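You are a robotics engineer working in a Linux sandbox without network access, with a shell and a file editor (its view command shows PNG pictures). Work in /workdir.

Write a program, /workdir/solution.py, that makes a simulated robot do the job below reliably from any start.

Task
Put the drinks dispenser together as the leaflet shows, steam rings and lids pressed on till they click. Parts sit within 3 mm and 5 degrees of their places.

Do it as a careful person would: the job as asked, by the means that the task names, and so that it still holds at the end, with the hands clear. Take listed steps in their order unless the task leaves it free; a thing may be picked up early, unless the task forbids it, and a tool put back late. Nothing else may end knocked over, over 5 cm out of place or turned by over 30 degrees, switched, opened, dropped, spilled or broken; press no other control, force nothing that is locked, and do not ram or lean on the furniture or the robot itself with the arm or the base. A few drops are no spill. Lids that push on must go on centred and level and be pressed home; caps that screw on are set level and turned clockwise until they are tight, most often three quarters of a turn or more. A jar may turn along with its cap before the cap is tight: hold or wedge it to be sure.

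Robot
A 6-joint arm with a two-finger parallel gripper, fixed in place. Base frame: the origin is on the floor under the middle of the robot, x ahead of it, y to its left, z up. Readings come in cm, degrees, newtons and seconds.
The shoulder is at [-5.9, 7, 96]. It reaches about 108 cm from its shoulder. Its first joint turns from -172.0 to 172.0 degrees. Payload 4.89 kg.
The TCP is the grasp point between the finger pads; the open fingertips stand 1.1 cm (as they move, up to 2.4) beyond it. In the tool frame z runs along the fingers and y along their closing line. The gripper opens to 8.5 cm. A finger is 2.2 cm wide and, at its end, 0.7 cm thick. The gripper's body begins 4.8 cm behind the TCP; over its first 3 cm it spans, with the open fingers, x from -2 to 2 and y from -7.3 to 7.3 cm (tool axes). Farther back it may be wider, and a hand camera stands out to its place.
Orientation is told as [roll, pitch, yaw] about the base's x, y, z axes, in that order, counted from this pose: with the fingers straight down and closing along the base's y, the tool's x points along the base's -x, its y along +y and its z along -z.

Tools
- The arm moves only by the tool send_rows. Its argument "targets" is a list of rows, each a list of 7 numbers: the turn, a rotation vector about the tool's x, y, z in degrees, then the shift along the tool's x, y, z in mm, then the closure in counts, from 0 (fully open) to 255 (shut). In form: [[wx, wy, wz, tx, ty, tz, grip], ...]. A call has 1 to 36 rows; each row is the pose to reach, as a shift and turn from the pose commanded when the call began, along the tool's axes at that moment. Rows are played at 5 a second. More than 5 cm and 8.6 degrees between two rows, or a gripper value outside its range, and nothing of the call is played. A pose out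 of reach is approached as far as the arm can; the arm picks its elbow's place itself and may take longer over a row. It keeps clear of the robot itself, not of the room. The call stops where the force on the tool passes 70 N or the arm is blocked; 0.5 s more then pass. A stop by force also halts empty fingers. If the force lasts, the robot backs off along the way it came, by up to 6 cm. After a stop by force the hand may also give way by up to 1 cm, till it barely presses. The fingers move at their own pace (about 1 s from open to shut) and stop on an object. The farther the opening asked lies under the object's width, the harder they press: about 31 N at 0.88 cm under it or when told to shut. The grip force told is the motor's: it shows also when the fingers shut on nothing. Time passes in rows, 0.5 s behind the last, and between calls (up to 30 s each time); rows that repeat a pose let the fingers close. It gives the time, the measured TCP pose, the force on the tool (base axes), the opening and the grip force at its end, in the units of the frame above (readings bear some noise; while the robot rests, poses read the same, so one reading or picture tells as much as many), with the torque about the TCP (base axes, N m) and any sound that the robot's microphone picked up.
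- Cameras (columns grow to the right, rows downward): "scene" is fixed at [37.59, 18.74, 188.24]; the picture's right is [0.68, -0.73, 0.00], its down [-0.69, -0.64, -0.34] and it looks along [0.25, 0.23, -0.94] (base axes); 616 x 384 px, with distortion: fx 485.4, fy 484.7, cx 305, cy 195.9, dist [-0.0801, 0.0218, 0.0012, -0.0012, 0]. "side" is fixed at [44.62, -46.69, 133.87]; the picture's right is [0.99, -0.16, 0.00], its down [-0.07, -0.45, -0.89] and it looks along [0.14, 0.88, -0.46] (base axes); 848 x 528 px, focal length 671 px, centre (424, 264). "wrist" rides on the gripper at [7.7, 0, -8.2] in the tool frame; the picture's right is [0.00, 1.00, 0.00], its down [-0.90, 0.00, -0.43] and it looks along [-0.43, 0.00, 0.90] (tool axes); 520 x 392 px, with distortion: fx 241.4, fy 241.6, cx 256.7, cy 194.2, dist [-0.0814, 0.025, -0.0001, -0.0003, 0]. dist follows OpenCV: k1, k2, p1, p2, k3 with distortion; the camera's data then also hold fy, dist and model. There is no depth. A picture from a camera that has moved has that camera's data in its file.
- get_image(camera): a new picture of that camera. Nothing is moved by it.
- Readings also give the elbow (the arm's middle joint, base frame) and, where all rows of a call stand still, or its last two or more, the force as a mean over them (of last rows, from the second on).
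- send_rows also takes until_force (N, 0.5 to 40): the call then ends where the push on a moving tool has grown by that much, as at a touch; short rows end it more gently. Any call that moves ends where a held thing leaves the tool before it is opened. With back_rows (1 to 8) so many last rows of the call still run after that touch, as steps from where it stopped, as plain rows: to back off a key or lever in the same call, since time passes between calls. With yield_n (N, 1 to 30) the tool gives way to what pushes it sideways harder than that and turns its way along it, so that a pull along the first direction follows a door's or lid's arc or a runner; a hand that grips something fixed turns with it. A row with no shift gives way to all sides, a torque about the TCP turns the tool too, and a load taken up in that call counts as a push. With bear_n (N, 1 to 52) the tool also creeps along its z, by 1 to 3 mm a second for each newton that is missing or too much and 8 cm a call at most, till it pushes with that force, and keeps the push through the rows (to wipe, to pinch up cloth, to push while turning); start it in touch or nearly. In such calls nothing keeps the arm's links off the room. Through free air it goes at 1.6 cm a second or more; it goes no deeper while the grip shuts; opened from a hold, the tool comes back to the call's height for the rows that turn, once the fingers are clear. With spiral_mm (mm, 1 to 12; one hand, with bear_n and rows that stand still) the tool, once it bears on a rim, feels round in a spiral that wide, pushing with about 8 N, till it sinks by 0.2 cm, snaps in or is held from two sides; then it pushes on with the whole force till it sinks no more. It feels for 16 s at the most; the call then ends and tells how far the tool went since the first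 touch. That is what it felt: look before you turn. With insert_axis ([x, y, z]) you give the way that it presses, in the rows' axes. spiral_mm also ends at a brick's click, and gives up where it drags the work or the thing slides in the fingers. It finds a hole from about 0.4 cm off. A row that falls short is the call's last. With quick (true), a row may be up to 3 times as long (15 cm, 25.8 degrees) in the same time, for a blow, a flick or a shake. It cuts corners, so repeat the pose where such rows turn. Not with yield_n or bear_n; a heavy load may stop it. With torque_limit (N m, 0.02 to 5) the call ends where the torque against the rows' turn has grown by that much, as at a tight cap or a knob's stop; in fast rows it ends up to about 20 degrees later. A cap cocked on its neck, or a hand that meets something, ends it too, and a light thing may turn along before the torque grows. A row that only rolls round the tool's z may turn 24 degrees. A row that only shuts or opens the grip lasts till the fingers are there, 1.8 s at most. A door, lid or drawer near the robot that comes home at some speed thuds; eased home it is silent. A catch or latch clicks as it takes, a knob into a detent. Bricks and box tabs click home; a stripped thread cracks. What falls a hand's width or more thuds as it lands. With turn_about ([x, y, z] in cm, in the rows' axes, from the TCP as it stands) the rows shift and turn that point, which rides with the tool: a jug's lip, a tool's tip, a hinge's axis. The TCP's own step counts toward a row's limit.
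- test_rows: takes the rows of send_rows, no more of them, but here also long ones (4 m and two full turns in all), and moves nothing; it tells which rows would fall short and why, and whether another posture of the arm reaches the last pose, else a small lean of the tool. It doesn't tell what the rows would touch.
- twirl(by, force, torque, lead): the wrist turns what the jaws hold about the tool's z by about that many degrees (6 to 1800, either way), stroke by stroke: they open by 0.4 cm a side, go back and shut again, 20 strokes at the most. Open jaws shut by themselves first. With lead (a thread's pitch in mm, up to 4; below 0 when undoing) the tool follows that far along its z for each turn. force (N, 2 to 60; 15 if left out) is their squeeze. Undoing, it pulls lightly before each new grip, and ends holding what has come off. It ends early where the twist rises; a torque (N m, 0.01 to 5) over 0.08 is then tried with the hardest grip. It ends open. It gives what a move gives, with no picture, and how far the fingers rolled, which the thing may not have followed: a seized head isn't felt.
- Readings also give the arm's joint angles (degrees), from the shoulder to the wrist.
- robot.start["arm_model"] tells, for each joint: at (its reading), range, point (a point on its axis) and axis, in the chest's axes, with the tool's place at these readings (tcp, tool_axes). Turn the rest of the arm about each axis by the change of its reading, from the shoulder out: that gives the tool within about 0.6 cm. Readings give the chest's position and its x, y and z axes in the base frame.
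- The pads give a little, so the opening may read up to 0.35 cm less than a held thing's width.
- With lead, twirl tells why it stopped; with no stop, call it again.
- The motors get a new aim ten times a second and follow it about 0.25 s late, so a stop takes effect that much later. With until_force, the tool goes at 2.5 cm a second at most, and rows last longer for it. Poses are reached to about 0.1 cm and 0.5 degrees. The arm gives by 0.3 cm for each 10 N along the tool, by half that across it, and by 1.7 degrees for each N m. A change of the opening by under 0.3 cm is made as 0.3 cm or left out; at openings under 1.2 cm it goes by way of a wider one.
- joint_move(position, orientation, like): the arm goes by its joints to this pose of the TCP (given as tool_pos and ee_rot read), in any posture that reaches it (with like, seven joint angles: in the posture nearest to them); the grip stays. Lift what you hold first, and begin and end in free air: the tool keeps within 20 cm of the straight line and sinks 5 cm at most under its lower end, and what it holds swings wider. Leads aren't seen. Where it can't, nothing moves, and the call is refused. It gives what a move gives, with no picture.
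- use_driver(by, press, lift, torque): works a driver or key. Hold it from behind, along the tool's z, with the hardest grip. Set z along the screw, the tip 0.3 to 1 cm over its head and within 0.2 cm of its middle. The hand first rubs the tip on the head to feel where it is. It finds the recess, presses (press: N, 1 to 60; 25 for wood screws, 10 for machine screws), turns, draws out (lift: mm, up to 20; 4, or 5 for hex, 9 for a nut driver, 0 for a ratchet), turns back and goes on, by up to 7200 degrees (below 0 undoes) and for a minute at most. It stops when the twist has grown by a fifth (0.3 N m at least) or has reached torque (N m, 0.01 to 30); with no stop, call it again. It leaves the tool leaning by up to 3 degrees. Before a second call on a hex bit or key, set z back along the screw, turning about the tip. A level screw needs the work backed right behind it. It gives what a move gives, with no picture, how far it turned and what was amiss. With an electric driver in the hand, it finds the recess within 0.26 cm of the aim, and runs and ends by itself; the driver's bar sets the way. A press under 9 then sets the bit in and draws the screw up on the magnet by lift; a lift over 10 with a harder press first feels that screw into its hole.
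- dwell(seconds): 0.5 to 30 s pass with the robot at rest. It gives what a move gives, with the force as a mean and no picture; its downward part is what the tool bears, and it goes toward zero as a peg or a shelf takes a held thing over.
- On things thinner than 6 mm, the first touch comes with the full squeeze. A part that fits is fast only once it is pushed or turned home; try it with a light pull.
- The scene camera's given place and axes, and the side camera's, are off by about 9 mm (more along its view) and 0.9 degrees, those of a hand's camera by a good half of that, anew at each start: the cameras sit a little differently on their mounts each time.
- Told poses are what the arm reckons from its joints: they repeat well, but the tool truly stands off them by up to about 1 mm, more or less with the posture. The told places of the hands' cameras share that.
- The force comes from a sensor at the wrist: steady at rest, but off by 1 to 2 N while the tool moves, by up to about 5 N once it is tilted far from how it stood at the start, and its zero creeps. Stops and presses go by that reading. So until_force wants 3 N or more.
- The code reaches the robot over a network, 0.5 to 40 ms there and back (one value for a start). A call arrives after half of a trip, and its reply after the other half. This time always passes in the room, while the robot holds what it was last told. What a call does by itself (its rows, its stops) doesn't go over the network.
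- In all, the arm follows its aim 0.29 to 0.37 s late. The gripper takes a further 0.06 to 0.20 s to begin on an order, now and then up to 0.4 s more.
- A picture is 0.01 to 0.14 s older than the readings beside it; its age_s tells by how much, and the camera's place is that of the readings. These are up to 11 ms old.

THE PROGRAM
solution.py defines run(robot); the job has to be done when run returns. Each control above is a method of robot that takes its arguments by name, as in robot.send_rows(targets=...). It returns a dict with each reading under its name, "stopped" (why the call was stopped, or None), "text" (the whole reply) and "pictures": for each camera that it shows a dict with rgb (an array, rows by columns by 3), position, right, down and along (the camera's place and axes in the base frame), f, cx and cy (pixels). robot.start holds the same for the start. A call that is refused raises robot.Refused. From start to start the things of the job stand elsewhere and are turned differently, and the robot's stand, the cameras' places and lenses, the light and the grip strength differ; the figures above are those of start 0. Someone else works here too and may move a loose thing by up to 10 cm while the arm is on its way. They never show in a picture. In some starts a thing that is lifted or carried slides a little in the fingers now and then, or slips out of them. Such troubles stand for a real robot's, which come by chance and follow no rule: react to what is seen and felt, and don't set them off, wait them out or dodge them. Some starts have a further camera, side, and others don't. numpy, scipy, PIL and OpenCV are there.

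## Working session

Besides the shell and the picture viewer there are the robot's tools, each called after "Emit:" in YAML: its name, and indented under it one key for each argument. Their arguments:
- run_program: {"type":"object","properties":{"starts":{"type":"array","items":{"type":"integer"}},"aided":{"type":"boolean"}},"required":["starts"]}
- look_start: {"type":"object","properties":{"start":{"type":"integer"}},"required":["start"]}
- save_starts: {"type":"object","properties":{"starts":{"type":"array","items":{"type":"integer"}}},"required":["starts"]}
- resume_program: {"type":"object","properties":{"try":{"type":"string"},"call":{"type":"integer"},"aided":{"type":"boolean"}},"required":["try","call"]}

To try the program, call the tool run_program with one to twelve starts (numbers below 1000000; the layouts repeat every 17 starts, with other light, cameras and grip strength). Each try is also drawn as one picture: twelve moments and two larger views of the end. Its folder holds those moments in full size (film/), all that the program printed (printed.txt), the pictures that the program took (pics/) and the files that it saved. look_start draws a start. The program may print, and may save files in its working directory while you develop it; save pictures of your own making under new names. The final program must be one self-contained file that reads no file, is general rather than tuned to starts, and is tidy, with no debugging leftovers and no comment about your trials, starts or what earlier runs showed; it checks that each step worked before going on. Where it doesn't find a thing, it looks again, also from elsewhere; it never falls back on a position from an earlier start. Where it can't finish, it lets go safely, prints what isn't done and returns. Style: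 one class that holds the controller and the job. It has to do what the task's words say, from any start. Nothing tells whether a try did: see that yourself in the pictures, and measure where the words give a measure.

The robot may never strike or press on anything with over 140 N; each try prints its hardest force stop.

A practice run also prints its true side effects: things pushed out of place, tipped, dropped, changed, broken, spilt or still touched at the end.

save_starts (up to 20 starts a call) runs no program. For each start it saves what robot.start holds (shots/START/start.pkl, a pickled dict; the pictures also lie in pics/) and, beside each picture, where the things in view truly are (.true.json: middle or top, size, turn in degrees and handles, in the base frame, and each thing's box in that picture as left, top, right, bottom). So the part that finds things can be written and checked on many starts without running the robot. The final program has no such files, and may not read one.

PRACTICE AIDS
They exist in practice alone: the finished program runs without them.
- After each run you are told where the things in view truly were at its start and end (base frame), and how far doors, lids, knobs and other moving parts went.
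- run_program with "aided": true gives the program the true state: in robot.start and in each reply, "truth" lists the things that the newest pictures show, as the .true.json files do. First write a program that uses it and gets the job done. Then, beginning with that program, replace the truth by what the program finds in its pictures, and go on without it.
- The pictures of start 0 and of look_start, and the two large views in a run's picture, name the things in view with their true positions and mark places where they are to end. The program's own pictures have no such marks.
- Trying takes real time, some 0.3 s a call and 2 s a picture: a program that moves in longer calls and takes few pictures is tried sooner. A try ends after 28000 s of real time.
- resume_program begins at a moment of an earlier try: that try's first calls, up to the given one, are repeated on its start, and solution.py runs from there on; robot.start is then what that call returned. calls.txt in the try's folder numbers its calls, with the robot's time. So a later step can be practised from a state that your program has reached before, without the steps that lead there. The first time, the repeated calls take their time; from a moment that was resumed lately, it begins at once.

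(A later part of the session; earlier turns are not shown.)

```bash
cd /workdir && cat src/a_geometry.py src/b_shapes.py
```

```text
"""Assembles the drinks dispenser in the leaflet's order.

Lengths are in cm, poses are 4 x 4 matrices in the robot's base frame. Every thing has a small solid model.
The models are fitted to the edges in the wrist camera's pictures, and they also serve to choose grips and paths
that touch nothing.
"""
from collections import namedtuple
from contextlib import suppress
from functools import partial
from itertools import islice, permutations, product
from types import SimpleNamespace

import cv2
import numpy as np
from scipy import ndimage
from scipy.spatial import ConvexHull
from scipy.spatial.transform import Rotation

X, Y, Z = np.eye(3)


# ---------------------------------------------------------------- poses

def norm(v):
    return np.linalg.norm(v, axis=-1)


def unit(v):
    return v / np.maximum(norm(v), 1e-9)[..., None]


def frame(rotation=np.eye(3), place=(0, 0, 0)):
    rotation, place = np.asarray(rotation, float), np.asarray(place, float)
    pose = np.zeros(np.broadcast_shapes(rotation.shape[:-2], place.shape[:-1]) + (4, 4))
    pose[..., :3, :3], pose[..., :3, 3], pose[..., 3, 3] = rotation, place, 1
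    return pose


def shift(*place):
    return frame(place=place[0] if len(place) == 1 else place)


def turn(axis, degrees):
    return frame(Rotation.from_rotvec(np.multiply.outer(np.radians(degrees), axis)).as_matrix())


def twist(step):
    """The pose for a shift (first three) and a rotation vector (last three)."""
    return frame(Rotation.from_rotvec(step[3:]).as_matrix(), step[:3])


def untwist(pose):
    return np.concatenate([pose[..., :3, 3], Rotation.from_matrix(pose[..., :3, :3]).as_rotvec()], -1)


def inverse(pose):
    back = np.swapaxes(pose[..., :3, :3], -1, -2)
    return frame(back, -(back @ pose[..., :3, 3:])[..., 0])


def moved(pose, points):
    return points @ np.swapaxes(pose[..., :3, :3], -1, -2) + pose[..., None, :3, 3]


def angle_between(a, b):
    return np.degrees(np.arccos(np.clip((a * b).sum(-1), -1, 1)))


def heading(pose):
    return np.degrees(np.arctan2(pose[1, 0], pose[0, 0]))


def stood(pose, level):
    """The pose, set upright at this height."""
    return shift(*pose[:2, 3], level) @ turn(Z, heading(pose))


def bearing(degrees):
    a = np.radians(degrees)
    return np.stack([np.cos(a), np.sin(a), 0 * a], -1)


def blend(start, end, shares):
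    """Poses on the straight way from start to end."""
    swing = Rotation.from_matrix(end[:3, :3] @ start[:3, :3].T).as_rotvec()
    shares = np.asarray(shares, float)[:, None]
    return frame(Rotation.from_rotvec(shares * swing).as_matrix() @ start[:3, :3],
                 start[:3, 3] + shares * (end[:3, 3] - start[:3, 3]))


def gaps(path):
    """Shift and turn (degrees) between the poses of a path."""
    steps = untwist(inverse(path[:-1]) @ path[1:])
    return norm(steps[:, :3]), np.degrees(norm(steps[:, 3:]))


def line(*poses, step=0.5):
    path = [poses[0][None]]
    for start, end in zip(poses, poses[1:]):
        far, swing = gaps(np.array([start, end]))
        count = int(max(far[0] / step, swing[0] / (4 * step))) + 1
        path.append(blend(start, end, np.arange(1, count + 1) / count))
    return np.concatenate(path)


# ---------------------------------------------------------------- the arm and the hand

UPPER_ARM, FOREARM, SIDE_STEP, WRIST_LINK, HAND_LENGTH = 42.5, 39.2, 13.4, 10.0, 24.2
FULL_STRETCH = 81.4
FULL_OPENING = 8.5
FINGERS_DOWN = np.diag([-1.0, 1.0, -1.0])
CAMERA_MOUNT = frame(np.array([[0, 1, 0], [-0.9031, 0, -0.4294], [-0.4294, 0, 0.9031]]).T, (7.7, 0, -8.2))


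def posture(poses, shoulder):
    """For tool poses: base turn, reach and height of the wrist, slope of the wrist link, wrist bend, tool roll."""
    along = poses[..., :3, 2]
    wrist = poses[..., :3, 3] - HAND_LENGTH * along - shoulder
    base = np.arctan2(wrist[..., 1], wrist[..., 0]) - np.arcsin(SIDE_STEP / np.maximum(norm(wrist[..., :2]), 14))
    out, across = bearing(np.degrees(base)), bearing(np.degrees(base) + 90)
    link = unit(np.cross(along, across))
    inner = wrist - WRIST_LINK * link
    return np.stack([base, (inner * out).sum(-1), inner[..., 2], np.arctan2(link[..., 2], (link * out).sum(-1)),
                     np.radians(angle_between(along, across)),
                     np.arctan2((poses[..., :3, 1] * link).sum(-1), -(poses[..., :3, 0] * link).sum(-1))], -1)


def arm_frames(q, shoulder):
    """For postures: the tool pose and the points elbow, forearm's end, wrist, hand's root."""
    base, reach, height, slope, bend, roll = (q[..., i, None] for i in range(6))
    out, across = bearing(np.degrees(q[..., 0])), bearing(np.degrees(q[..., 0]) + 90)
    link = np.cos(slope) * out + np.sin(slope) * Z
    along = np.cos(bend) * across + np.sin(bend) * np.cross(across, link)
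    tool_x = np.sin(roll) * np.cross(link, along) - np.cos(roll) * link
    inner = shoulder + reach * out + height * Z
    root = inner + SIDE_STEP * across + WRIST_LINK * link
    span = np.hypot(reach, height)
    lean = np.arctan2(height, reach) + np.arccos(np.clip(
        (UPPER_ARM ** 2 + span ** 2 - FOREARM ** 2) / (2 * UPPER_ARM * span), -1, 1))
    elbow = shoulder + UPPER_ARM * (np.cos(lean) * out + np.sin(lean) * Z)
    pose = frame(np.stack([tool_x, np.cross(along, tool_x), along], -1), root + HAND_LENGTH * along)
    return pose, elbow, inner, inner + SIDE_STEP * across, root


def stretch(q):
    return np.hypot(q[..., 1], q[..., 2])


def reachable(q):
    return ((stretch(q) < FULL_STRETCH) & (q[..., 1] > 17) & (abs(q[..., 0]) < np.radians(165))
            & (abs(q[..., 3]) < np.radians(80)) & (abs(q[..., 4] - np.pi / 2) < np.radians(72))
            & (abs(q[..., 5]) < np.radians(170)))


def fingertip(opening):
    """How far the fingertips stand beyond the TCP."""
    return np.sqrt(5.714 ** 2 - (opening / 2 - 0.49) ** 2) - 3.203


def hand_balls(opening):
    """Balls (x, y, z, radius) that fill the hand at this opening, in the tool frame. The pads come first."""
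    half, tip = opening / 2, fingertip(opening)
    inner, outer = np.array([half + 0.75, tip - 4.45]), np.array([half + 2.55, tip - 5.1])
    knuckle = np.array([np.interp(opening, (0, 5), (5.7, 6.25)), np.interp(opening, (0, 5.25, 8.5), (-6.5, -7.7, -8.95))])
    finger = [(x, half + 0.35, tip - back, 0.35) for x in (-0.75, 0, 0.75) for back in np.arange(0.35, 3.75, 0.6)]
    finger += [(x, half + y, tip, 0) for x in (-1.1, 0, 1.1) for y in (0, 0.7)]
    finger += [(x, half + 0.82, tip - back, 0.5) for x in (-0.55, 0.55) for back in (1.1, 1.9, 2.7, 3.5)]
    for start, end, count, wide, radius in ((inner, outer, 3, 0.7, 0.7), (inner, (1.3, -7.75), 4, 1.15, 0.7),
                                            (outer, knuckle, 5, 0.55, 0.75), (knuckle, (3, -10), 3, 0.5, 0.9)):
        finger += [(x, y, z, radius) for y, z in np.linspace(start, end, count) for x in (-wide, wide)]
    rest = [(0, y, -6.45, 1.55) for y in (-1.3, 0, 1.3)] + [(0, y, -8.4, 2) for y in (-2.5, 0, 2.5)]
    rest += [(0, 0, z, 4) for z in (-12.8, -15, -18)] + [(0, 0, -21, 4.6), (8.15, 0, -10, 2), (5.8, 0, -11.2, 1.2)]
    rest += [(-4.4, y, z, 1.6) for y in (-0.7, 0.7) for z in (-9.7, -11.4)]
    return np.concatenate([np.stack([finger, np.multiply(finger, (1, -1, 1, 1))], 1).reshape(-1, 4), rest])


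# ---------------------------------------------------------------- solid models

def block(x, y, z):
    """A box from three ranges; a single number stands for plus and minus that much."""
    return np.array([(-a, a) if np.isscalar(a) else sorted(a) for a in (x, y, z)], float).T


def corners(box):
    return np.array(list(product(*box.T)))


def lattice(low, high, step):
    axes = [(a + b) / 2 + step * (np.arange(n) - (n - 1) / 2)
            for a, b in zip(low, high) for n in [int((b - a) / step + 1e-6) + 1]]
    return np.stack(np.meshgrid(*axes, indexing="ij"), -1).reshape(-1, len(axes))


def box_distance(boxes, points):
    beyond = abs(points[..., None, :] - boxes.mean(-2)) - np.ptp(boxes, axis=-2) / 2
    return norm(np.maximum(beyond, 0)) + np.minimum(beyond.max(-1), 0)


def distance(shape, points):
    """Signed distance of points (n x 3, in the shape's frame) from its surface."""
    found = box_distance(shape.boxes, points).min(1, initial=np.inf)
    if len(shape.profile):
        start, side = shape.profile, np.roll(shape.profile, -1, 0) - shape.profile
        flat = np.stack([norm(points[:, :2]), points[:, 2]], -1)[:, None] - start
        share = np.clip((flat * side).sum(-1) / (side * side).sum(-1), 0, 1)
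        level = flat[..., 1] / np.where(side[:, 1] == 0, 1e-12, side[:, 1])
        crossed = ((flat[..., 1] < 0) != (flat[..., 1] < side[:, 1])) & (flat[..., 0] < level * side[:, 0])
        found = np.minimum(found, norm(flat - share[..., None] * side).min(1) * (1 - 2 * (crossed.sum(1) % 2)))
    return found


def pierces(boxes, eye, rays):
    """Which boxes each ray meets between the eye and its end."""
    near, far = 0, 1
    for axis in range(3):
        a, b = (boxes[:, :, axis].T - eye[axis])[:, None] / (rays[:, axis, None] + 1e-12)
        near, far = np.maximum(near, np.minimum(a, b)), np.minimum(far, np.maximum(a, b))
    return near < far


def blocks(shape, eye, rays):
    """Whether the shape lies on each ray, between the eye and the ray's end."""
    met = pierces(shape.bounds[None], eye, rays)[:, 0]
    if not met.any():
        return met
    rays = rays[met]
    hit = pierces(shape.boxes, eye, rays).any(1)
    if len(shape.profile):
        (r0, z0), (dr, dz) = shape.profile.T, (np.roll(shape.profile, -1, 0) - shape.profile).T
        dz = np.where(dz == 0, 1e-3, dz)
        radius, growth = dz * r0 + dr * (eye[2] - z0), dr * rays[:, 2:]
        a = dz ** 2 * (rays[:, :2] ** 2).sum(1)[:, None] - growth ** 2
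        b = dz ** 2 * (rays[:, :2] @ eye[:2])[:, None] - radius * growth
        square = b * b - a * (dz ** 2 * (eye[:2] @ eye[:2]) - radius ** 2)
        for sign in (-1, 1):
            at = (sign * np.sqrt(np.maximum(square, 0)) - b) / np.where(a == 0, 1e-12, a)
            share = (eye[2] + at * rays[:, 2:] - z0) / dz
            hit |= ((square > 0) & (at > 0) & (at < 1) & (share >= 0) & (share <= 1)).any(1)
    met[met] = hit
    return met


def along_line(start, end, step):
    count = int(norm(end - start) / step) + 1
    points = start + (np.arange(count) + 0.5)[:, None] / count * (end - start)
    return np.stack([points, np.tile(unit(end - start), (count, 1))], 1)


def along_circle(centre, radius, step):
    angles = np.linspace(0, 360, 4 * int(1.5 * radius / step + 2), endpoint=False)
    return np.stack([centre + radius * bearing(angles), bearing(angles + 90)], 1)


def along_box(box, step):
    ends = corners(box)
    return np.concatenate([along_line(a, b, step) for a in ends for b in ends
                           if (b > a).sum() == 1 and (b >= a).all()])


def some(points, count):
    return points[np.random.default_rng(0).permutation(len(points))[:count]]


def solid(name, boxes=(), profile=(), marks=(), step=0.35, rests=(), leans=(), alike=()):
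    """A model from boxes and a (radius, height) profile round the z axis.

    Marks are further edges on its faces. Rests and leans are the turns from upright (axis, degrees) in which it
    may lie on the flat or be propped up. Alike are the moves after which it looks nearly the same.
    It holds its edges (points with their directions), points on its skin and the corners of its convex pieces.
    """
    shape = SimpleNamespace(name=name, boxes=np.reshape(boxes, (-1, 2, 3)), profile=np.reshape(profile, (-1, 2)),
                            step=step, rests=[np.eye(4)] + [turn(*tip) for tip in rests], alike=[np.eye(4), *alike])
    shape.tips = shape.rests + [turn(*tip) for tip in leans]
    shape.round = len(shape.profile) > 0 and shape.profile[:, 0].max() > 1
    edges = [along_circle(z * Z, r, step) for r, z in shape.profile if r > 0]
    for box in shape.boxes:
        points, ways = along_box(box, step).swapaxes(0, 1)
        across, up = np.roll(ways, 1, 1), np.roll(ways, 2, 1)
        filled = sum(distance(shape, points + 0.03 * (a * across + b * up)) < 0 for a in (-1, 1) for b in (-1, 1))
        edges.append(np.stack([points, ways], 1)[filled % 2 == 1])
    shape.rim = np.concatenate([np.concatenate(edges)[:, 0]] + [corners(box) for box in shape.boxes])
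    shape.edges = np.concatenate(edges + list(marks))
    shape.bounds = np.array([shape.rim.min(0), shape.rim.max(0)])
    shape.middle, shape.radius = shape.bounds.mean(0), norm(shape.rim - shape.bounds.mean(0)).max()
    skin = [along_circle(z * Z, r, 2 * step)[:, 0] for ends in zip(shape.profile, np.roll(shape.profile, -1, 0))
            for r, z in along_line(*ends, 2 * step)[:, 0] if r > 0]
    for (low, high), axis in product(shape.boxes, np.eye(3, dtype=bool)):
        inner = lattice(low, np.maximum(low, high - step), 2 * step) + np.minimum(step, high - low) / 2
        skin += [np.unique(np.where(axis, side, inner), axis=0) for side in (low, high)]
    skin = np.concatenate(skin)
    shape.skin = skin[distance(shape, skin) > -0.01]
    ring = bearing(np.arange(0, 360, 30))
    shape.pieces = [corners(box) for box in shape.boxes] + [
        np.concatenate([r0 * ring + z0 * Z, r1 * ring + z1 * Z])
        for (r0, z0), (r1, z1) in zip(shape.profile, shape.profile[1:]) if z1 > z0]
    return shape


PITCH = 7.8
HOLE_Y, SEAT_Y, BAY_Y = -4.5, 3.9, -5.03
FLOOR_Z, SHELF_Z, TOP_Z, RAIL_Z = 1.2, 11.7, 15.0, 15.75
LANES = (-PITCH, 0.0, PITCH)
SIDES = (-1, 1)
LEANS = [(X, a) for a in (25, 50, 130, 155)]
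LONG_LEANS = [(X, 25), (Y, 12), (Y, 30), (Y, 55), (Y, 75)]

BODY = solid(
    "body", step=0.7,
    boxes=[block(11.92, (-0.7, 8.25), (0, TOP_Z)), block(12, (-8.2, -0.7), (0, FLOOR_Z)),
           block(12, (-7.9, -0.7), (10.5, SHELF_Z)), block(10.15, (-2.1, -0.7), (FLOOR_Z, 2.1))]
    + [block((10.15 * s, 10.95 * s), (-8.2, -0.7), (FLOOR_Z, 2.1)) for s in SIDES]
    + [block((x + 2.78 * s, x + 3.18 * s), (SEAT_Y - 3, SEAT_Y + 3), (TOP_Z, RAIL_Z)) for x in LANES for s in SIDES]
    + [block((x - 2.2, x + 2.2), (SEAT_Y + 3.68 * s, SEAT_Y + 4.08 * s), (TOP_Z, RAIL_Z)) for x in LANES for s in SIDES],
    marks=[along_circle(np.array([x, HOLE_Y, SHELF_Z]), 0.95, 0.25) for x in LANES]
    + [along_box(block((x - 1.8, x + 1.8), (SEAT_Y - 1.4, SEAT_Y + 1.4), (15.02, 15.02)), 0.7) for x in LANES])
PAN = solid(
    "drip pan", step=0.5, leans=[(axis, a * s) for axis, a in LONG_LEANS for s in SIDES],
    boxes=[block(9.96, 2.77, (0, 0.3)), block(1.73, (-7.16, -2.77), (0.22, 1.22))]
    + [block(9.96, (2.54 * s, 2.77 * s), (0, 1.4)) for s in SIDES]
    + [block((9.74 * s, 9.96 * s), 2.77, (0, 1.4)) for s in SIDES])
GRID = solid(
    "drip grid", step=0.5, leans=LONG_LEANS, alike=[shift(0, y, 0) for y in (-2, -1, 1, 2)],
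    boxes=[block(10, (y - 0.27, y + 0.27), (0.54, 1.08)) for y in np.arange(-2.5, 3)]
    + [block((x - 0.28, x + 0.28), 2.35, (0, 0.54)) for x in (-9.28, 0, 9.28)])
NOZZLE = solid(
    "nozzle", step=0.25, rests=[(X, 76), (X, 180)], leans=LEANS + [(X, 100)],
    profile=[(0.39, 0), (0.84, 0.12), (0.85, 2.2), (1.39, 2.26), (1.39, 3.13), (0.39, 3.2)])
FUNNEL = solid(
    "funnel", rests=[(X, 71.6), (X, 180)], leans=LEANS + [(X, 100)],
    profile=[(1.5, 0), (1.8, 0), (1.8, 1.3), (2.6, 2.4), (2.6, 3.4), (2.3, 3.4), (2.3, 2.4), (1.5, 1.3), (0.5, 1.3),
             (0.5, 1.0), (1.5, 1.0)])
RING = solid(
    "steam ring", rests=[(X, 90), (X, 180)], leans=LEANS, alike=[shift(0, 0, 1.97) @ turn(X, 180)],
    profile=[(1.92, 0), (2.22, 0), (2.22, 0.6), (2.6, 0.64), (2.6, 1.33), (1.31, 1.38), (1.31, 0.6), (1.92, 0.6)])
CANISTER = solid(
    "canister", step=0.45, rests=[(Y, 90), (Y, -90), (X, -90), (X, 180)], leans=[(X, 125), (X, 15)],
    boxes=[block(2.66, 3.56, (0, 0.3)), block(0.88, (-9.16, -3.56), (1.72, 2.65))]
    + [block(2.66, (3.35 * s, 3.56 * s), (0, 6.6)) for s in SIDES]
    + [block((2.45 * s, 2.66 * s), 3.56, (0, 6.6)) for s in SIDES],
    profile=[(0, 0.3), (0.24, 0.3), (0.24, 1.72), (0, 1.72)])
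STIRRER = solid(
    "stirrer", step=0.3, rests=[(X, 90), (X, 103)], leans=LEANS + [(X, 70)], alike=turn(Z, (30, 60)),
    boxes=[block((0.6 * s, 1.9 * s), 0.14, (0.4, 2.35)) for s in SIDES]
    + [block(0.14, (0.6 * s, 1.9 * s), (0.4, 2.35)) for s in SIDES],
    profile=[(0.35, 0), (1.9, 0), (1.9, 0.4), (0.7, 0.4), (0.7, 5.57), (0, 5.7), (0, 1.6), (0.35, 1.6)])
LID = solid(
    "lid", rests=[(X, 180), (Y, 152), (Y, -152)], leans=[(X, 20), (Y, 20), (X, 80), (Y, 80)],
    boxes=[block(2.28, 3.2, (0, 0.63)), block(2.66, 3.57, (0.63, 1.38)), block(0.45, 1.75, (1.38, 2.57))])
HOLDER = solid("holder", profile=[(0.96, 0), (1.65, 0), (1.65, 1.15), (0.96, 1.15)])
HOLDER_PLACES = ((-11, 6.8, 1), (-5.8, 6.8, 1), (8, 6.8, 1))
BOARD = solid("board", step=1.0, boxes=[block(14, 16.5, (0, 1))])
LEAFLET = solid("leaflet", step=1.5, boxes=[block(21, (0, 30), (0, 0.1))])
LEAFLET.tips = [turn(X, 60)]
```

```bash
cd /workdir && cat src/c_vision.py
```

```text
# ---------------------------------------------------------------- pictures

COLOURS = ("table", "board", "grey", "white", "paper", "dark", "blue", "red", "orange", "brown", "green")
FLAVOURS = ("orange", "brown", "green")
WOOD = np.array([1, 0.84, 0.47])


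def hues(light):
    hue, saturation, value = cv2.split(cv2.cvtColor(light.astype(np.float32), cv2.COLOR_RGB2HSV))
    return (hue + 40) % 360 - 40, saturation, value, saturation * value


def white_balance(views):
    """Gains that bring the table's wood to a fixed colour."""
    light = np.concatenate([view.light[view.clear][::7] for view in views])[None]
    hue, saturation, value, _ = hues(light)
    wood = (hue > 34) & (hue < 75) & (saturation > 0.35) & (value > 0.08)
    unclipped = light[wood & (value < 0.95)]
    return WOOD / np.median(unclipped / unclipped[:, :1], 0) / np.median(value[wood])


def excess_blur(views):
    """How much wider than one pixel the strongest edges are."""
    ratios = []
    for view in views:
        grey = view.light.mean(2)
        fine, coarse = (norm(np.dstack(np.gradient(image))) for image in (grey, cv2.GaussianBlur(grey, (0, 0), 1.5)))
        strong = view.clear & (coarse > np.quantile(coarse[view.clear], 0.99))
        ratios.append((fine[strong] / coarse[strong]).mean())
    return np.sqrt(np.clip(1.5 ** 2 / max(np.median(ratios) ** 2 - 1, 0.1) - 1, 0.02, 2))


def sharpen(view, blur):
    blurred = view.light
    for _ in range(5):
        view.light = view.light + cv2.GaussianBlur(blurred - cv2.GaussianBlur(view.light, (0, 0), blur), (0, 0), 0.6 * blur)


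def classify(view, gains):
    """Marks each pixel with one bit for each colour that it may have."""
    hue, saturation, value, chroma = hues(cv2.GaussianBlur(view.light, (0, 0), 0.5) * gains)

    def tinted(low, high, least):
        return (hue > low) & (hue <= high) & (saturation > least)

    grey, vivid = saturation < 0.36, (chroma > 0.44) | ((saturation > 0.955) & (chroma > 0.08))
    masks = (tinted(37, 65, 0.3), tinted(24, 37, 0.3) & ~vivid | tinted(28, 37, 0.3), grey, grey & (value > 0.1),
             (saturation < 0.25) & (value > 0.3), value < 0.3, tinted(200, 245, 0.42), tinted(-15, 7, 0.7) & (chroma > 0.03),
             tinted(7, 26, 0.4) & vivid, tinted(4, 21, 0.2) & ~vivid, tinted(85, 175, 0.25))
    view.colours = sum(mask.astype(np.uint16) << bit for bit, mask in enumerate(masks))


def has_colour(view, pixels, *names):
    return pick(view.colours, pixels) & sum(1 << COLOURS.index(name) for name in names) > 0


def project(view, points):
    """Pixels of points in the base frame; those outside the lens's field go far off the picture."""
    local = (points - view.pose[:3, 3]) @ view.pose[:3, :3]
    depth = np.maximum(local[..., 2], 1e-3)
    x, y = local[..., 0] / depth, local[..., 1] / depth
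    square = x * x + y * y
    k1, k2, p1, p2 = view.distortion[:4]
    gain = 1 + square * (k1 + square * k2)
    bent = np.stack([x * gain + 2 * p1 * x * y + p2 * (square + 2 * x * x),
                     y * gain + 2 * p2 * x * y + p1 * (square + 2 * y * y)], -1)
    return np.where((square < 2.6)[..., None], bent * view.focal + view.centre, -1000)


def make_view(picture, opening, correction):
    """A wrist picture with its lens, its corrected pose and the mask of what the hand leaves clear."""
    axes = Rotation.from_matrix(np.transpose([picture[k] for k in ("right", "down", "along")])).as_matrix()
    rgb = np.asarray(picture["rgb"], np.float32)
    view = SimpleNamespace(light=cv2.GaussianBlur((rgb / 255) ** 2.2, (0, 0), 0.5),
                           focal=np.array([picture["f"], picture.get("fy", picture["f"])]),
                           centre=np.array([picture["cx"], picture["cy"]]), distortion=picture.get("dist", [0] * 4),
                           told=frame(axes, picture["position"]), pose=CAMERA_MOUNT @ correction)
    clear = np.zeros(rgb.shape[:2], np.uint8)
    clear[4:-4, 4:-4] = 1
    balls = hand_balls(opening)
    depths = (balls[:, :3] - view.pose[:3, 3]) @ view.pose[:3, 2]
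    for pixel, size in zip(project(view, balls[:, :3]), view.focal[0] * (balls[:, 3] + 0.15) / np.maximum(depths, 1)):
        cv2.circle(clear, tuple(pixel.astype(int).tolist()), int(size), 0, -1)
    view.clear, view.pose = clear > 0, view.told @ correction
    return view


def pick(image, pixels):
    column, row = np.moveaxis(np.clip(np.rint(pixels), 0, np.array(image.shape[1::-1]) - 1).astype(int), -1, 0)
    return image[row, column]


def hidden(view, points, things, slack=0.1):
    """Which points are covered by the things."""
    eye = view.pose[:3, 3]
    rays = points - eye
    rays = rays * (1 - slack / norm(rays))[:, None]
    covered = np.zeros(len(points), bool)
    for thing in things:
        axes = thing.pose[:3, :3]
        covered |= blocks(thing.shape, (eye - thing.pose[:3, 3]) @ axes, rays @ axes)
    return covered


def outline(shape, eye):
    """The shape's edges and the limbs of its round faces as seen from the eye, in its own frame."""
    found = [shape.edges]
    for (r0, z0), (r1, z1) in zip(shape.profile, shape.profile[1:]):
        if z1 > z0:
            cosine = (r0 + (r1 - r0) / (z1 - z0) * (eye[2] - z0)) / max(norm(eye[:2]), 1e-6)
            for side in SIDES if abs(cosine) < 1 else ():
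                out = bearing(np.degrees(np.arctan2(eye[1], eye[0]) + side * np.arccos(cosine)))
                found.append(along_line(r0 * out + z0 * Z, r1 * out + z1 * Z, 0.7 * shape.step))
    return np.concatenate(found)


def match_edges(view, thing, others, reach):
    """Looks for the thing's visible edges within reach (pixels) of where its pose puts them.

    Gives the edges' points, their normals in the picture, the offsets to the steps found and their strengths.
    """
    edges = outline(thing.shape, moved(inverse(thing.pose), view.pose[None, :3, 3])[0])
    points, ways = moved(thing.pose, edges[:, 0]), edges[:, 1] @ thing.pose[:3, :3].T
    pixels = project(view, points)
    seen = pick(view.clear, pixels) & (abs((ways * unit(points - view.pose[:3, 3])).sum(1)) < 0.97)
    seen[seen] = ~hidden(view, points[seen], [thing] + others)
    points, ways, pixels = points[seen], ways[seen], pixels[seen]
    if not len(points):
        return points, pixels, np.zeros(0), np.zeros(0)
    tangents = unit(project(view, points + 0.02 * ways) - pixels)
    normals = tangents[:, ::-1] * (1, -1)
    offsets = np.arange(-reach - 1, reach + 1.1, 0.5)
    strips = (pixels[:, None] + normals[:, None] * offsets[:, None]).astype(np.float32)
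    light = sum(cv2.remap(view.light, strips + np.float32(s * tangents[:, None]), None, cv2.INTER_CUBIC)
                for s in (-1, 0, 1)) / 3
    steps = norm(light[:, 2:] - light[:, :-2])
    before, here, after = steps[:, :-2], steps[:, 1:-1], steps[:, 2:]
    contrast = here / (norm(light[:, 2:-2]) + 0.01) ** 0.7 * (here >= before) * (here > after)
    offsets = offsets[2:-2]
    best = np.arange(len(points)), (np.sqrt(contrast) * np.exp(-(offsets / reach) ** 2)).argmax(1)
    fine = 0.25 * (before[best] - after[best]) / np.minimum(before[best] - 2 * here[best] + after[best], -1e-9)
    return points, normals, (offsets[best[1]] + fine) * (contrast[best] > 0), np.clip(contrast[best] / 0.12 - 0.2, 0, 1)


def edge_equations(view, thing, others, reach, pivot):
    """Linear equations for a small move of the thing (about the pivot, base axes) and of the camera (its own axes).

    Each row is six terms for the thing, six for the camera, the offset in pixels and the edge's weight.
    """
    points, normals, offsets, weights = match_edges(view, thing, others, reach)
    local = (points - view.pose[:3, 3]) @ view.pose[:3, :3]
    slope = view.focal[0] / local[:, 2:] * np.column_stack([normals, -(normals * local[:, :2]).sum(1) / local[:, 2]])
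    pull = slope @ view.pose[:3, :3].T
    return np.column_stack([pull, np.cross(points - pivot, pull), -slope, -np.cross(local, slope), offsets, weights])


def solve(terms, offsets, weights, reach, stiffness, drift):
    """The robust least-squares step, with a spring that pulls back the drift so far."""
    step = np.zeros(terms.shape[1])
    for _ in range(5):
        trust = 0.3 * weights / (1 + ((terms @ step - offsets) / (0.3 * reach)) ** 2) / reach
        step = np.linalg.solve(terms.T @ (terms * trust[:, None]) + stiffness, terms.T @ (trust * offsets) - stiffness @ drift)
    return step


def middle(thing):
    return thing.pose[:3, :3] @ thing.shape.middle + thing.pose[:3, 3]


def put(thing, pose):
    return SimpleNamespace(**{**vars(thing), "pose": pose})


def without(things, *left_out):
    return [thing for thing in things if not any(thing is other for other in left_out)]


def nudged(thing, step, pivot):
    return put(thing, shift(pivot) @ twist(step) @ shift(-pivot) @ thing.pose)


def springs(spread, axes=np.eye(3)):
    """The stiffness for these spreads (cm, then degrees) along and about the axes."""
    both = np.kron(np.eye(2), axes)
    return both @ np.diag(np.concatenate([spread[:3], np.radians(spread[3:])]) ** -2.0) @ both.T


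def in_front(view, thing, others):
    """Those of the others that may cover the thing in this view."""
    rays = np.array([middle(t) for t in [thing] + others]) - view.pose[:3, 3]
    sizes = np.degrees(np.arcsin(np.minimum(np.array([t.shape.radius + 0.5 for t in [thing] + others]) / norm(rays), 1)))
    return [t for t, near in zip(others, angle_between(rays[1:], rays[0]) < sizes[0] + sizes[1:]) if near]


def fit_together(things, views, others, stiffness, reaches):
    """The things, moved as one until their edges lie on those in the pictures."""
    covers, drift = [in_front(view, things[0], others) for view in views], np.zeros(6)
    for reach in reaches:
        pivot = middle(things[0])
        rows = np.concatenate([np.zeros((0, 14))] + [edge_equations(view, thing, cover + without(things, thing), reach, pivot)
                                                     for view, cover in zip(views, covers) for thing in things])
        step = solve(rows[:, :6], rows[:, 12], rows[:, 13], reach, stiffness, drift)
        things, drift = [nudged(thing, step, pivot) for thing in things], drift + step
    return things


def fit(thing, views, others, stiffness, reaches=(5, 3, 2, 1.5, 1.5)):
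    return fit_together([thing], views, others, stiffness, reaches)[0]


def calibrate(body, views, correction):
    """Fits the body and the camera's place on the hand together. Gives both, and corrects the views."""
    stiffness = np.diag(np.concatenate([np.diag(springs((5, 5, 5, 0.02, 0.02, 20))), np.diag(springs((1, 1, 1, 1, 1, 1)))]))
    for reach in (14, 14, 10, 10, 7, 7, 5, 4, 3, 2, 1.5, 1.5):
        rows = np.concatenate([edge_equations(view, body, [], reach, middle(body)) for view in views])
        step = solve(rows[:, :12], rows[:, 12], rows[:, 13], reach, stiffness, np.concatenate([np.zeros(6), untwist(correction)]))
        body, correction = nudged(body, step[:6], middle(body)), correction @ twist(step[6:])
        for view in views:
            view.pose = view.told @ correction
    return body, correction


def sightings(view, points, colour, things):
    """Which points are in sight and show the colour, and which are in sight."""
    pixels = project(view, points)
    seen = pick(view.clear, pixels)
    seen[seen] = ~hidden(view, points[seen], things)
    return seen & has_colour(view, pixels, *colour.split()), seen


def judge(thing, views, others, reach=1.5, by_colour=True):
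    """Notes how well the pictures bear the thing out: its match (0 to 1) and the weight of its evidence."""
    good = edges = coloured = spots = 0
    skin = moved(thing.pose, thing.shape.skin)
    for view in views:
        cover = in_front(view, thing, others)
        _, _, offsets, weights = match_edges(view, thing, cover, reach)
        good, edges = good + (weights * np.exp(-(offsets / (0.6 * reach)) ** 2)).sum(), edges + len(weights)
        yes, seen = sightings(view, skin, thing.colour, [thing] + cover)
        coloured, spots = coloured + yes.sum(), spots + seen.sum()
    thing.match = good / (edges + 10) * (min(1, 0.35 + coloured / (spots + 3)) if by_colour else 1)
    thing.evidence = (thing.match - 0.25) * edges ** 0.5
    return thing


def better(expected, other, margin=0.08):
    """The thing as expected, unless the other matches clearly better."""
    return other if other.match > expected.match + margin else expected


# ---------------------------------------------------------------- finding things

SURE, CONFIRMED, LIKELY, FAINT = 0.52, 0.42, 0.3, 0.22


def inset(table, points):
    """How far points lie inside the table's edge."""
    return -(points[..., :2] @ table.sides[:, :2].T + table.sides[:, 2]).max(-1)


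def support(table, points):
    """The height of the table or board under each point."""
    level = np.full(points.shape[:-1], table.level)
    for board in table.boards:
        level += (abs(moved(inverse(board.pose), points)[..., :2]) < BOARD.bounds[1, :2]).all(-1)
    return level


def testimony(view, points, colour, things, table):
    """The weights for and against the colour at each point. Grey says little in front of what is grey itself."""
    yes, seen = sightings(view, points, colour, things)
    against, weights = seen & ~yes, yes.astype(float)
    if table and colour in ("grey", "white"):
        eye = view.pose[:3, 3]
        ground = eye + (points[yes] - eye) * ((eye[2] - table.level) / np.maximum(eye[2] - points[yes, 2:], 1))
        weights[yes] = np.where((inset(table, ground) < 0.5) | hidden(view, ground, things), 0.1, 1)
    return weights, against


def votes(views, points, colour, things, table=None):
    """For each point, the share of the views with a sight of it that show the colour there."""
    flat = points.reshape(-1, 3)
    yes, no = sum((np.array(testimony(view, flat, colour, things, table)) for view in views), np.zeros((2, len(flat))))
    return (yes / (yes + no + 0.5)).reshape(points.shape[:-1])


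def sheet_of(low, high, height, step):
    """A level lattice with two index axes."""
    points = lattice((*low, height), (*high, height), step)
    return points.reshape(len(np.unique(points[:, 0])), -1, 3)


def find_body(views, low, high):
    """The body, found by the row of coloured patches on its dark top."""
    grid = np.stack([sheet_of(low[:2], high[:2], z, 1.2) for z in np.arange(low[2], high[2], 1.5)])
    green = ndimage.gaussian_filter(votes(views, grid, "green", []), 0.7)
    peaks = (green == ndimage.maximum_filter(green, 3)) & (green > 0.1)
    patches = np.array([(x, SEAT_Y, TOP_Z) for x in LANES])
    dark = np.concatenate([lattice((-11.7, y, z), (11.7, y, z), 3.9) for y, z in
                           ((7.2, TOP_Z), (0.5, TOP_Z), (-3, SHELF_Z), (-7, SHELF_Z))])
    found = []
    for place in grid[peaks][np.argsort(-green[peaks])[:12]]:
        poses = np.concatenate([shift(place) @ turn(Z, np.arange(0, 360, 3)) @ shift(-patch) for patch in patches])
        merit = (votes(views, moved(poses, patches), " ".join(FLAVOURS), []).mean(1)
                 * votes(views, moved(poses, dark), "dark", []).mean(1) ** 3)
        found.append((merit.max(), poses[merit.argmax()]))
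    bodies = []
    for _, pose in sorted(found, key=lambda f: -f[0])[:3]:
        for body in (pose, pose @ shift(patches[1]) @ turn(Z, 180) @ shift(-patches[1])):
            body = SimpleNamespace(shape=BODY, colour="dark", pose=body)
            body = fit(body, views, [], springs((3, 3, 3, 0.02, 0.02, 10)), (12, 9, 7, 5, 4, 3))
            bodies.append(judge(body, views, [], 4))
    return max(bodies, key=lambda body: body.match, default=None)


def find_table(views, body):
    """The convex polygon round all the wood that lies at the level of the body's foot."""
    grid = sheet_of(body.pose[:2, 3] - 90, body.pose[:2, 3] + 90, body.pose[2, 3], 0.8)
    wood = ndimage.binary_opening(votes(views, grid, "table board", [body]) > 0.7)
    labels, _ = ndimage.label(ndimage.binary_dilation(wood, iterations=3))
    points = grid[wood & (np.bincount(labels[wood], minlength=labels.max() + 1) > 400)[labels]][:, :2]
    return SimpleNamespace(level=body.pose[2, 3], sides=ConvexHull(points).equations, low=points.min(0), high=points.max(0),
                           boards=[])


def find_boards(views, things, table):
    """The two rectangles of darker wood on the table."""
    grid, around = sheet_of(table.low, table.high, table.level + 1, 0.5), sheet_of((-23, -23), (23, 23), 0, 0.5)
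    darker = np.float32(votes(views, grid, "board", things) - votes(views, grid, "table", things))
    turns, boards = turn(Z, np.arange(0, 180, 2)), []
    masks = [(abs(moved(inverse(turned), around)[..., :2]) < BOARD.bounds[1, :2]).all(-1) for turned in turns]
    sums = np.array([cv2.filter2D(darker, -1, np.float32(mask / mask.sum()), borderType=cv2.BORDER_CONSTANT) for mask in masks])
    while len(boards) < 2 and sums.max() > 0.25:
        yaw, *cell = np.unravel_index(sums.argmax(), sums.shape)
        place = grid[tuple(cell)]
        board = SimpleNamespace(shape=BOARD, colour="board", pose=shift(place - Z) @ turns[yaw])
        boards.append(fit(board, views, things, springs((0.3, 0.3, 0.005, 0.03, 0.03, 1)), (4, 3, 2, 1.5)))
        sums[:, norm(grid - place) < 27] = 0
    return boards


def best_views(views, place, things, count):
    """The nearest views with a free sight of the place."""
    around = place + lattice((-2, -2, 0), (2, 2, 0), 1)
    worth = [sightings(view, around, "grey", things)[1].mean() / norm(view.pose[:3, 3] - place) for view in views]
    return [views[i] for i in np.argsort(worth)[::-1][:count] if worth[i] > 0]


def blobs(shape, colour, views, things, table, grid):
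    """Places on the grid where a thing of this colour and size may be, the likeliest first."""
    inside = (inset(table, grid) > 0) & (norm(grid[..., :2]) < 112 + shape.radius / 2)
    share = np.zeros(inside.shape)
    for thing in things:
        if thing.shape is LEAFLET:
            inside[inside] = distance(LEAFLET, moved(inverse(thing.pose), grid[inside])) > 2.5
    share[inside] = votes(views, grid[inside], colour, things, table)
    size = np.ptp(shape.bounds, axis=0)[:2].min() / norm(grid[0, 1] - grid[0, 0])
    share = ndimage.gaussian_filter(share, 0.22 * size)
    peaks = (share == ndimage.maximum_filter(share, int(0.7 * size))) & (share > 0.15)
    return grid[peaks][np.argsort(-share[peaks])]


def coverage(shape, poses, moves, screens):
    """For each pose and move, how much of the colour the shape's outline covers on the screens, less the rest."""
    merit = np.zeros((len(poses), len(moves)))
    centre = poses[0, :3, :3] @ shape.middle + poses[0, :3, 3]
    for screen in screens:
        def cast(points):
            local = (points - screen.eye) @ screen.axes.T
            return local[..., :2] / local[..., 2:] * screen.scale

        half = int(1.2 * shape.radius / screen.step) + 2
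        pieces = [np.int32(8 * (cast(moved(poses, piece)) - cast(centre) + half)) for piece in shape.pieces]
        for i in range(len(poses)):
            mask = np.zeros((2 * half + 1,) * 2, np.float32)
            for piece in pieces:
                cv2.fillConvexPoly(mask, cv2.convexHull(piece[i]), 1, shift=3)
            sums = cv2.matchTemplate(screen.weights, mask, cv2.TM_CCORR)
            merit[i] += pick(sums, cast(centre + moves) + len(sums) // 2)
    return merit


def stances(shape, colour, views, things, table, place, level):
    """The poses near the place whose outlines cover the colour best: upright first, then the likeliest others."""
    step, play = 0.7 * shape.step, 0.5 * shape.radius + 0.8
    half = int((1.2 * shape.radius + 1.6 * play) / step) + 4
    screens = []
    for view in views:
        eye, ahead = view.pose[:3, 3], unit(place - view.pose[:3, 3])
        right = unit(np.cross(view.pose[:3, 1], ahead))
        axes = np.array([right, np.cross(ahead, right), ahead])
        rays = place - eye + step * lattice((-half, -half), (half, half), 1)[:, ::-1] @ axes[:2]
        yes, no = testimony(view, eye + rays * (eye[2] - place[2]) / np.maximum(-rays[:, 2:], 1), colour, things, table)
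        screens.append(SimpleNamespace(eye=eye, axes=axes, step=step, scale=norm(place - eye) / step,
                                       weights=np.float32(yes - 0.8 * no).reshape(2 * half + 1, -1)))

    def best(tip):
        centre = np.array([*place[:2], level - moved(tip, shape.rim - shape.middle)[:, 2].min()])
        for yaws, span, gap in ((np.arange(0, 360, 15), play, 1.5 * step), (np.arange(-10, 11, 2), 4 * step, step)):
            turned = turn(Z, yaws) @ tip
            moves = lattice((-span, -span, 0), (span, span, 0), gap)
            merit = coverage(shape, shift(centre) @ turned @ shift(-shape.middle), moves, screens)
            yaw, move = np.unravel_index(merit.argmax(), merit.shape)
            tip, centre = turned[yaw], centre + moves[move]
        return merit.max(), shift(centre) @ tip @ shift(-shape.middle)

    yield best(shape.tips[0])
    yield from sorted(map(best, shape.tips[1:]), key=lambda found: -found[0])[:3]


def tilt(thing):
    return angle_between(thing.pose[:3, 2], Z)


def aligned(pose, axis, towards):
    """The pose, turned about its origin by the least that brings an axis (base frame) to a new direction."""
    return frame(turn(unit(np.cross(axis, towards)), angle_between(axis, towards))[:3, :3] @ pose[:3, :3], pose[:3, 3])


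def lowest(thing):
    return moved(thing.pose, thing.shape.rim)[:, 2].min()


def weigh(thing, views, others, table):
    """Judges the thing, and doubts it where it would hang in the air or reach into something."""
    thing, height = judge(thing, views, others), lowest(thing) - table.level
    depth = overlap(thing, others, 0.7)
    if height > 1.7 and depth == 0:
        thing.match *= 0.6
    if height > 1.7 and depth == 0 or depth > 0.9 or max(-height, overlap(thing, table.boards)) > 0.3:
        thing.evidence = min(thing.evidence, 0.6 * thing.evidence)
    return thing


def settle(thing, views, others, table):
    """Prefers the thing at rest on the table or a board, where the pictures allow that."""
    shape, up = thing.shape, thing.pose[2, :3]
    rests = np.array(shape.rests)[:, 2, :3]
    if shape.round:
        rests = np.column_stack([norm(rests[:, :2])[:, None] * unit(up[:2]), rests[:, 2]])
    rest = rests[np.argmax(rests @ up)]
    thing = weigh(thing, views, others, table)
    thing.flat = False
    flat = put(thing, aligned(thing.pose @ shift(shape.middle), thing.pose[:3, :3] @ rest, Z) @ shift(-shape.middle))
    drop = support(table, middle(flat)[None])[0] - lowest(flat)
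    if angle_between(rest, up) > 14 or abs(drop) > 0.7:
        return thing
    flat = fit(put(flat, shift(drop * Z) @ flat.pose), views, others, springs((1, 1, 0.005, 0.03, 0.03, 10)), (3, 2, 1.5, 1.5))
    flat = weigh(flat, views, others, table)
    flat.flat = True
    flat.evidence *= 1.5 if shape is PAN else 1.3 if rest[2] > 0.99 else 1.15
    return max(flat, thing, key=lambda t: t.evidence)


def shake(thing, views, others, table):
    """Tries poses round the best one so far, for a long part that may lie across other things."""
    views = best_views(views, middle(thing), others, 6)
    thing = settle(put(thing, thing.pose), views, others, table)
    for step in np.random.default_rng(0).normal(size=(40, 6)) * (0.4, 0.7, 0.9, 0.2, 0.12, 0.05):
        if thing.match > SURE + 0.08:
            break
        start = put(thing, thing.pose @ twist(step))
        seen = fit(start, views, others, springs((1, 1, 1, 10, 10, 10)), (9, 6, 4, 3, 2, 1.5, 1.5))
        thing = max(thing, settle(seen, views, others, table), key=lambda t: t.evidence)
    return thing


def overlap(thing, others, margin=0.0):
    """How deep the thing, grown by the margin, reaches into the others."""
    skin = moved(thing.pose, thing.shape.skin)
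    return max([0] + [margin + 1.5 * (t.shape is LEAFLET) - distance(t.shape, moved(inverse(t.pose), skin)).min() for t in others
                      if norm(middle(t) - middle(thing)) < t.shape.radius + thing.shape.radius + margin])


def recognise(shape, colour, views, things, table, place, level):
    """The thing that best explains the pictures near the place."""
    views = best_views(views, place, things, 6 if shape.radius < 12 else 12)
    best = SimpleNamespace(shape=shape, colour=colour, pose=shift(place - shape.middle), match=0, evidence=-99, flat=False,
                           step=None, clicked=False)
    near = [t for t in things if any(in_front(view, best, [t]) for view in views)]
    reaches = [20, 16, 12] * (shape is LEAFLET) + [max(1, 1.6 * shape.step) * r for r in (4, 3)] + [3, 2, 2, 1.5]
    for merit, pose in stances(shape, colour, views, near, table, place, level) if views else ():
        for change in shape.alike if merit > 0 else ():
            thing = fit(put(best, pose @ change), views, near, springs((1, 1, 0.6, 8, 8, 20)), reaches)
            best = max(best, settle(thing, views, near, table), key=lambda t: t.evidence)
        if best.match > SURE + 0.08:
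            break
    return best


def search(shape, colour, views, things, table, low, high, count, level=None):
    """Up to so many such things between two corners, the best first: on the table and its boards, or at a level."""
    grid, height = sheet_of(low, high, 0, 1.5 * shape.step), moved(shape.tips[0], shape.middle[None])[0, 2]
    grid[..., 2] = height + (support(table, grid) if level is None else level)
    found = []
    for place in blobs(shape, colour, views, things, table, grid)[:count + 10]:
        sure = [t for t in found if t.match > SURE]
        if len(sure) >= count:
            break
        if all(norm(middle(t) - place) > 0.7 * shape.radius for t in sure):
            found.append(recognise(shape, colour, views, things + sure, table, place, place[2] - height))
    kept = []
    for thing in sorted(found, key=lambda t: -t.evidence):
        apart = all(norm(middle(t) - middle(thing)) > 0.9 * shape.radius for t in kept)
        if thing.match > FAINT and apart and overlap(thing, things) < 0.5:
            kept.append(thing)
    return kept[:count]


def find_holders(views, boards, things):
    """The three holders for the nozzles, on whichever end of a board shows them."""
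    rows = [[SimpleNamespace(shape=HOLDER, colour="table board", pose=board.pose @ turn(Z, yaw) @ shift(place))
             for place in HOLDER_PLACES] for board in boards for yaw in (0, 180)]
    for row in rows:
        for i, holder in enumerate(row):
            near = best_views(views, middle(holder), things, 5) or views[:1]
            row[i] = judge(fit(holder, near, things, springs((0.3, 0.3, 0.02, 0.1, 0.1, 1)), (3, 2, 1.5)), near, things)
    best = max(rows, key=lambda row: sum(holder.match for holder in row), default=[])
    return best if sum(holder.match for holder in best) > 1.1 else []
```

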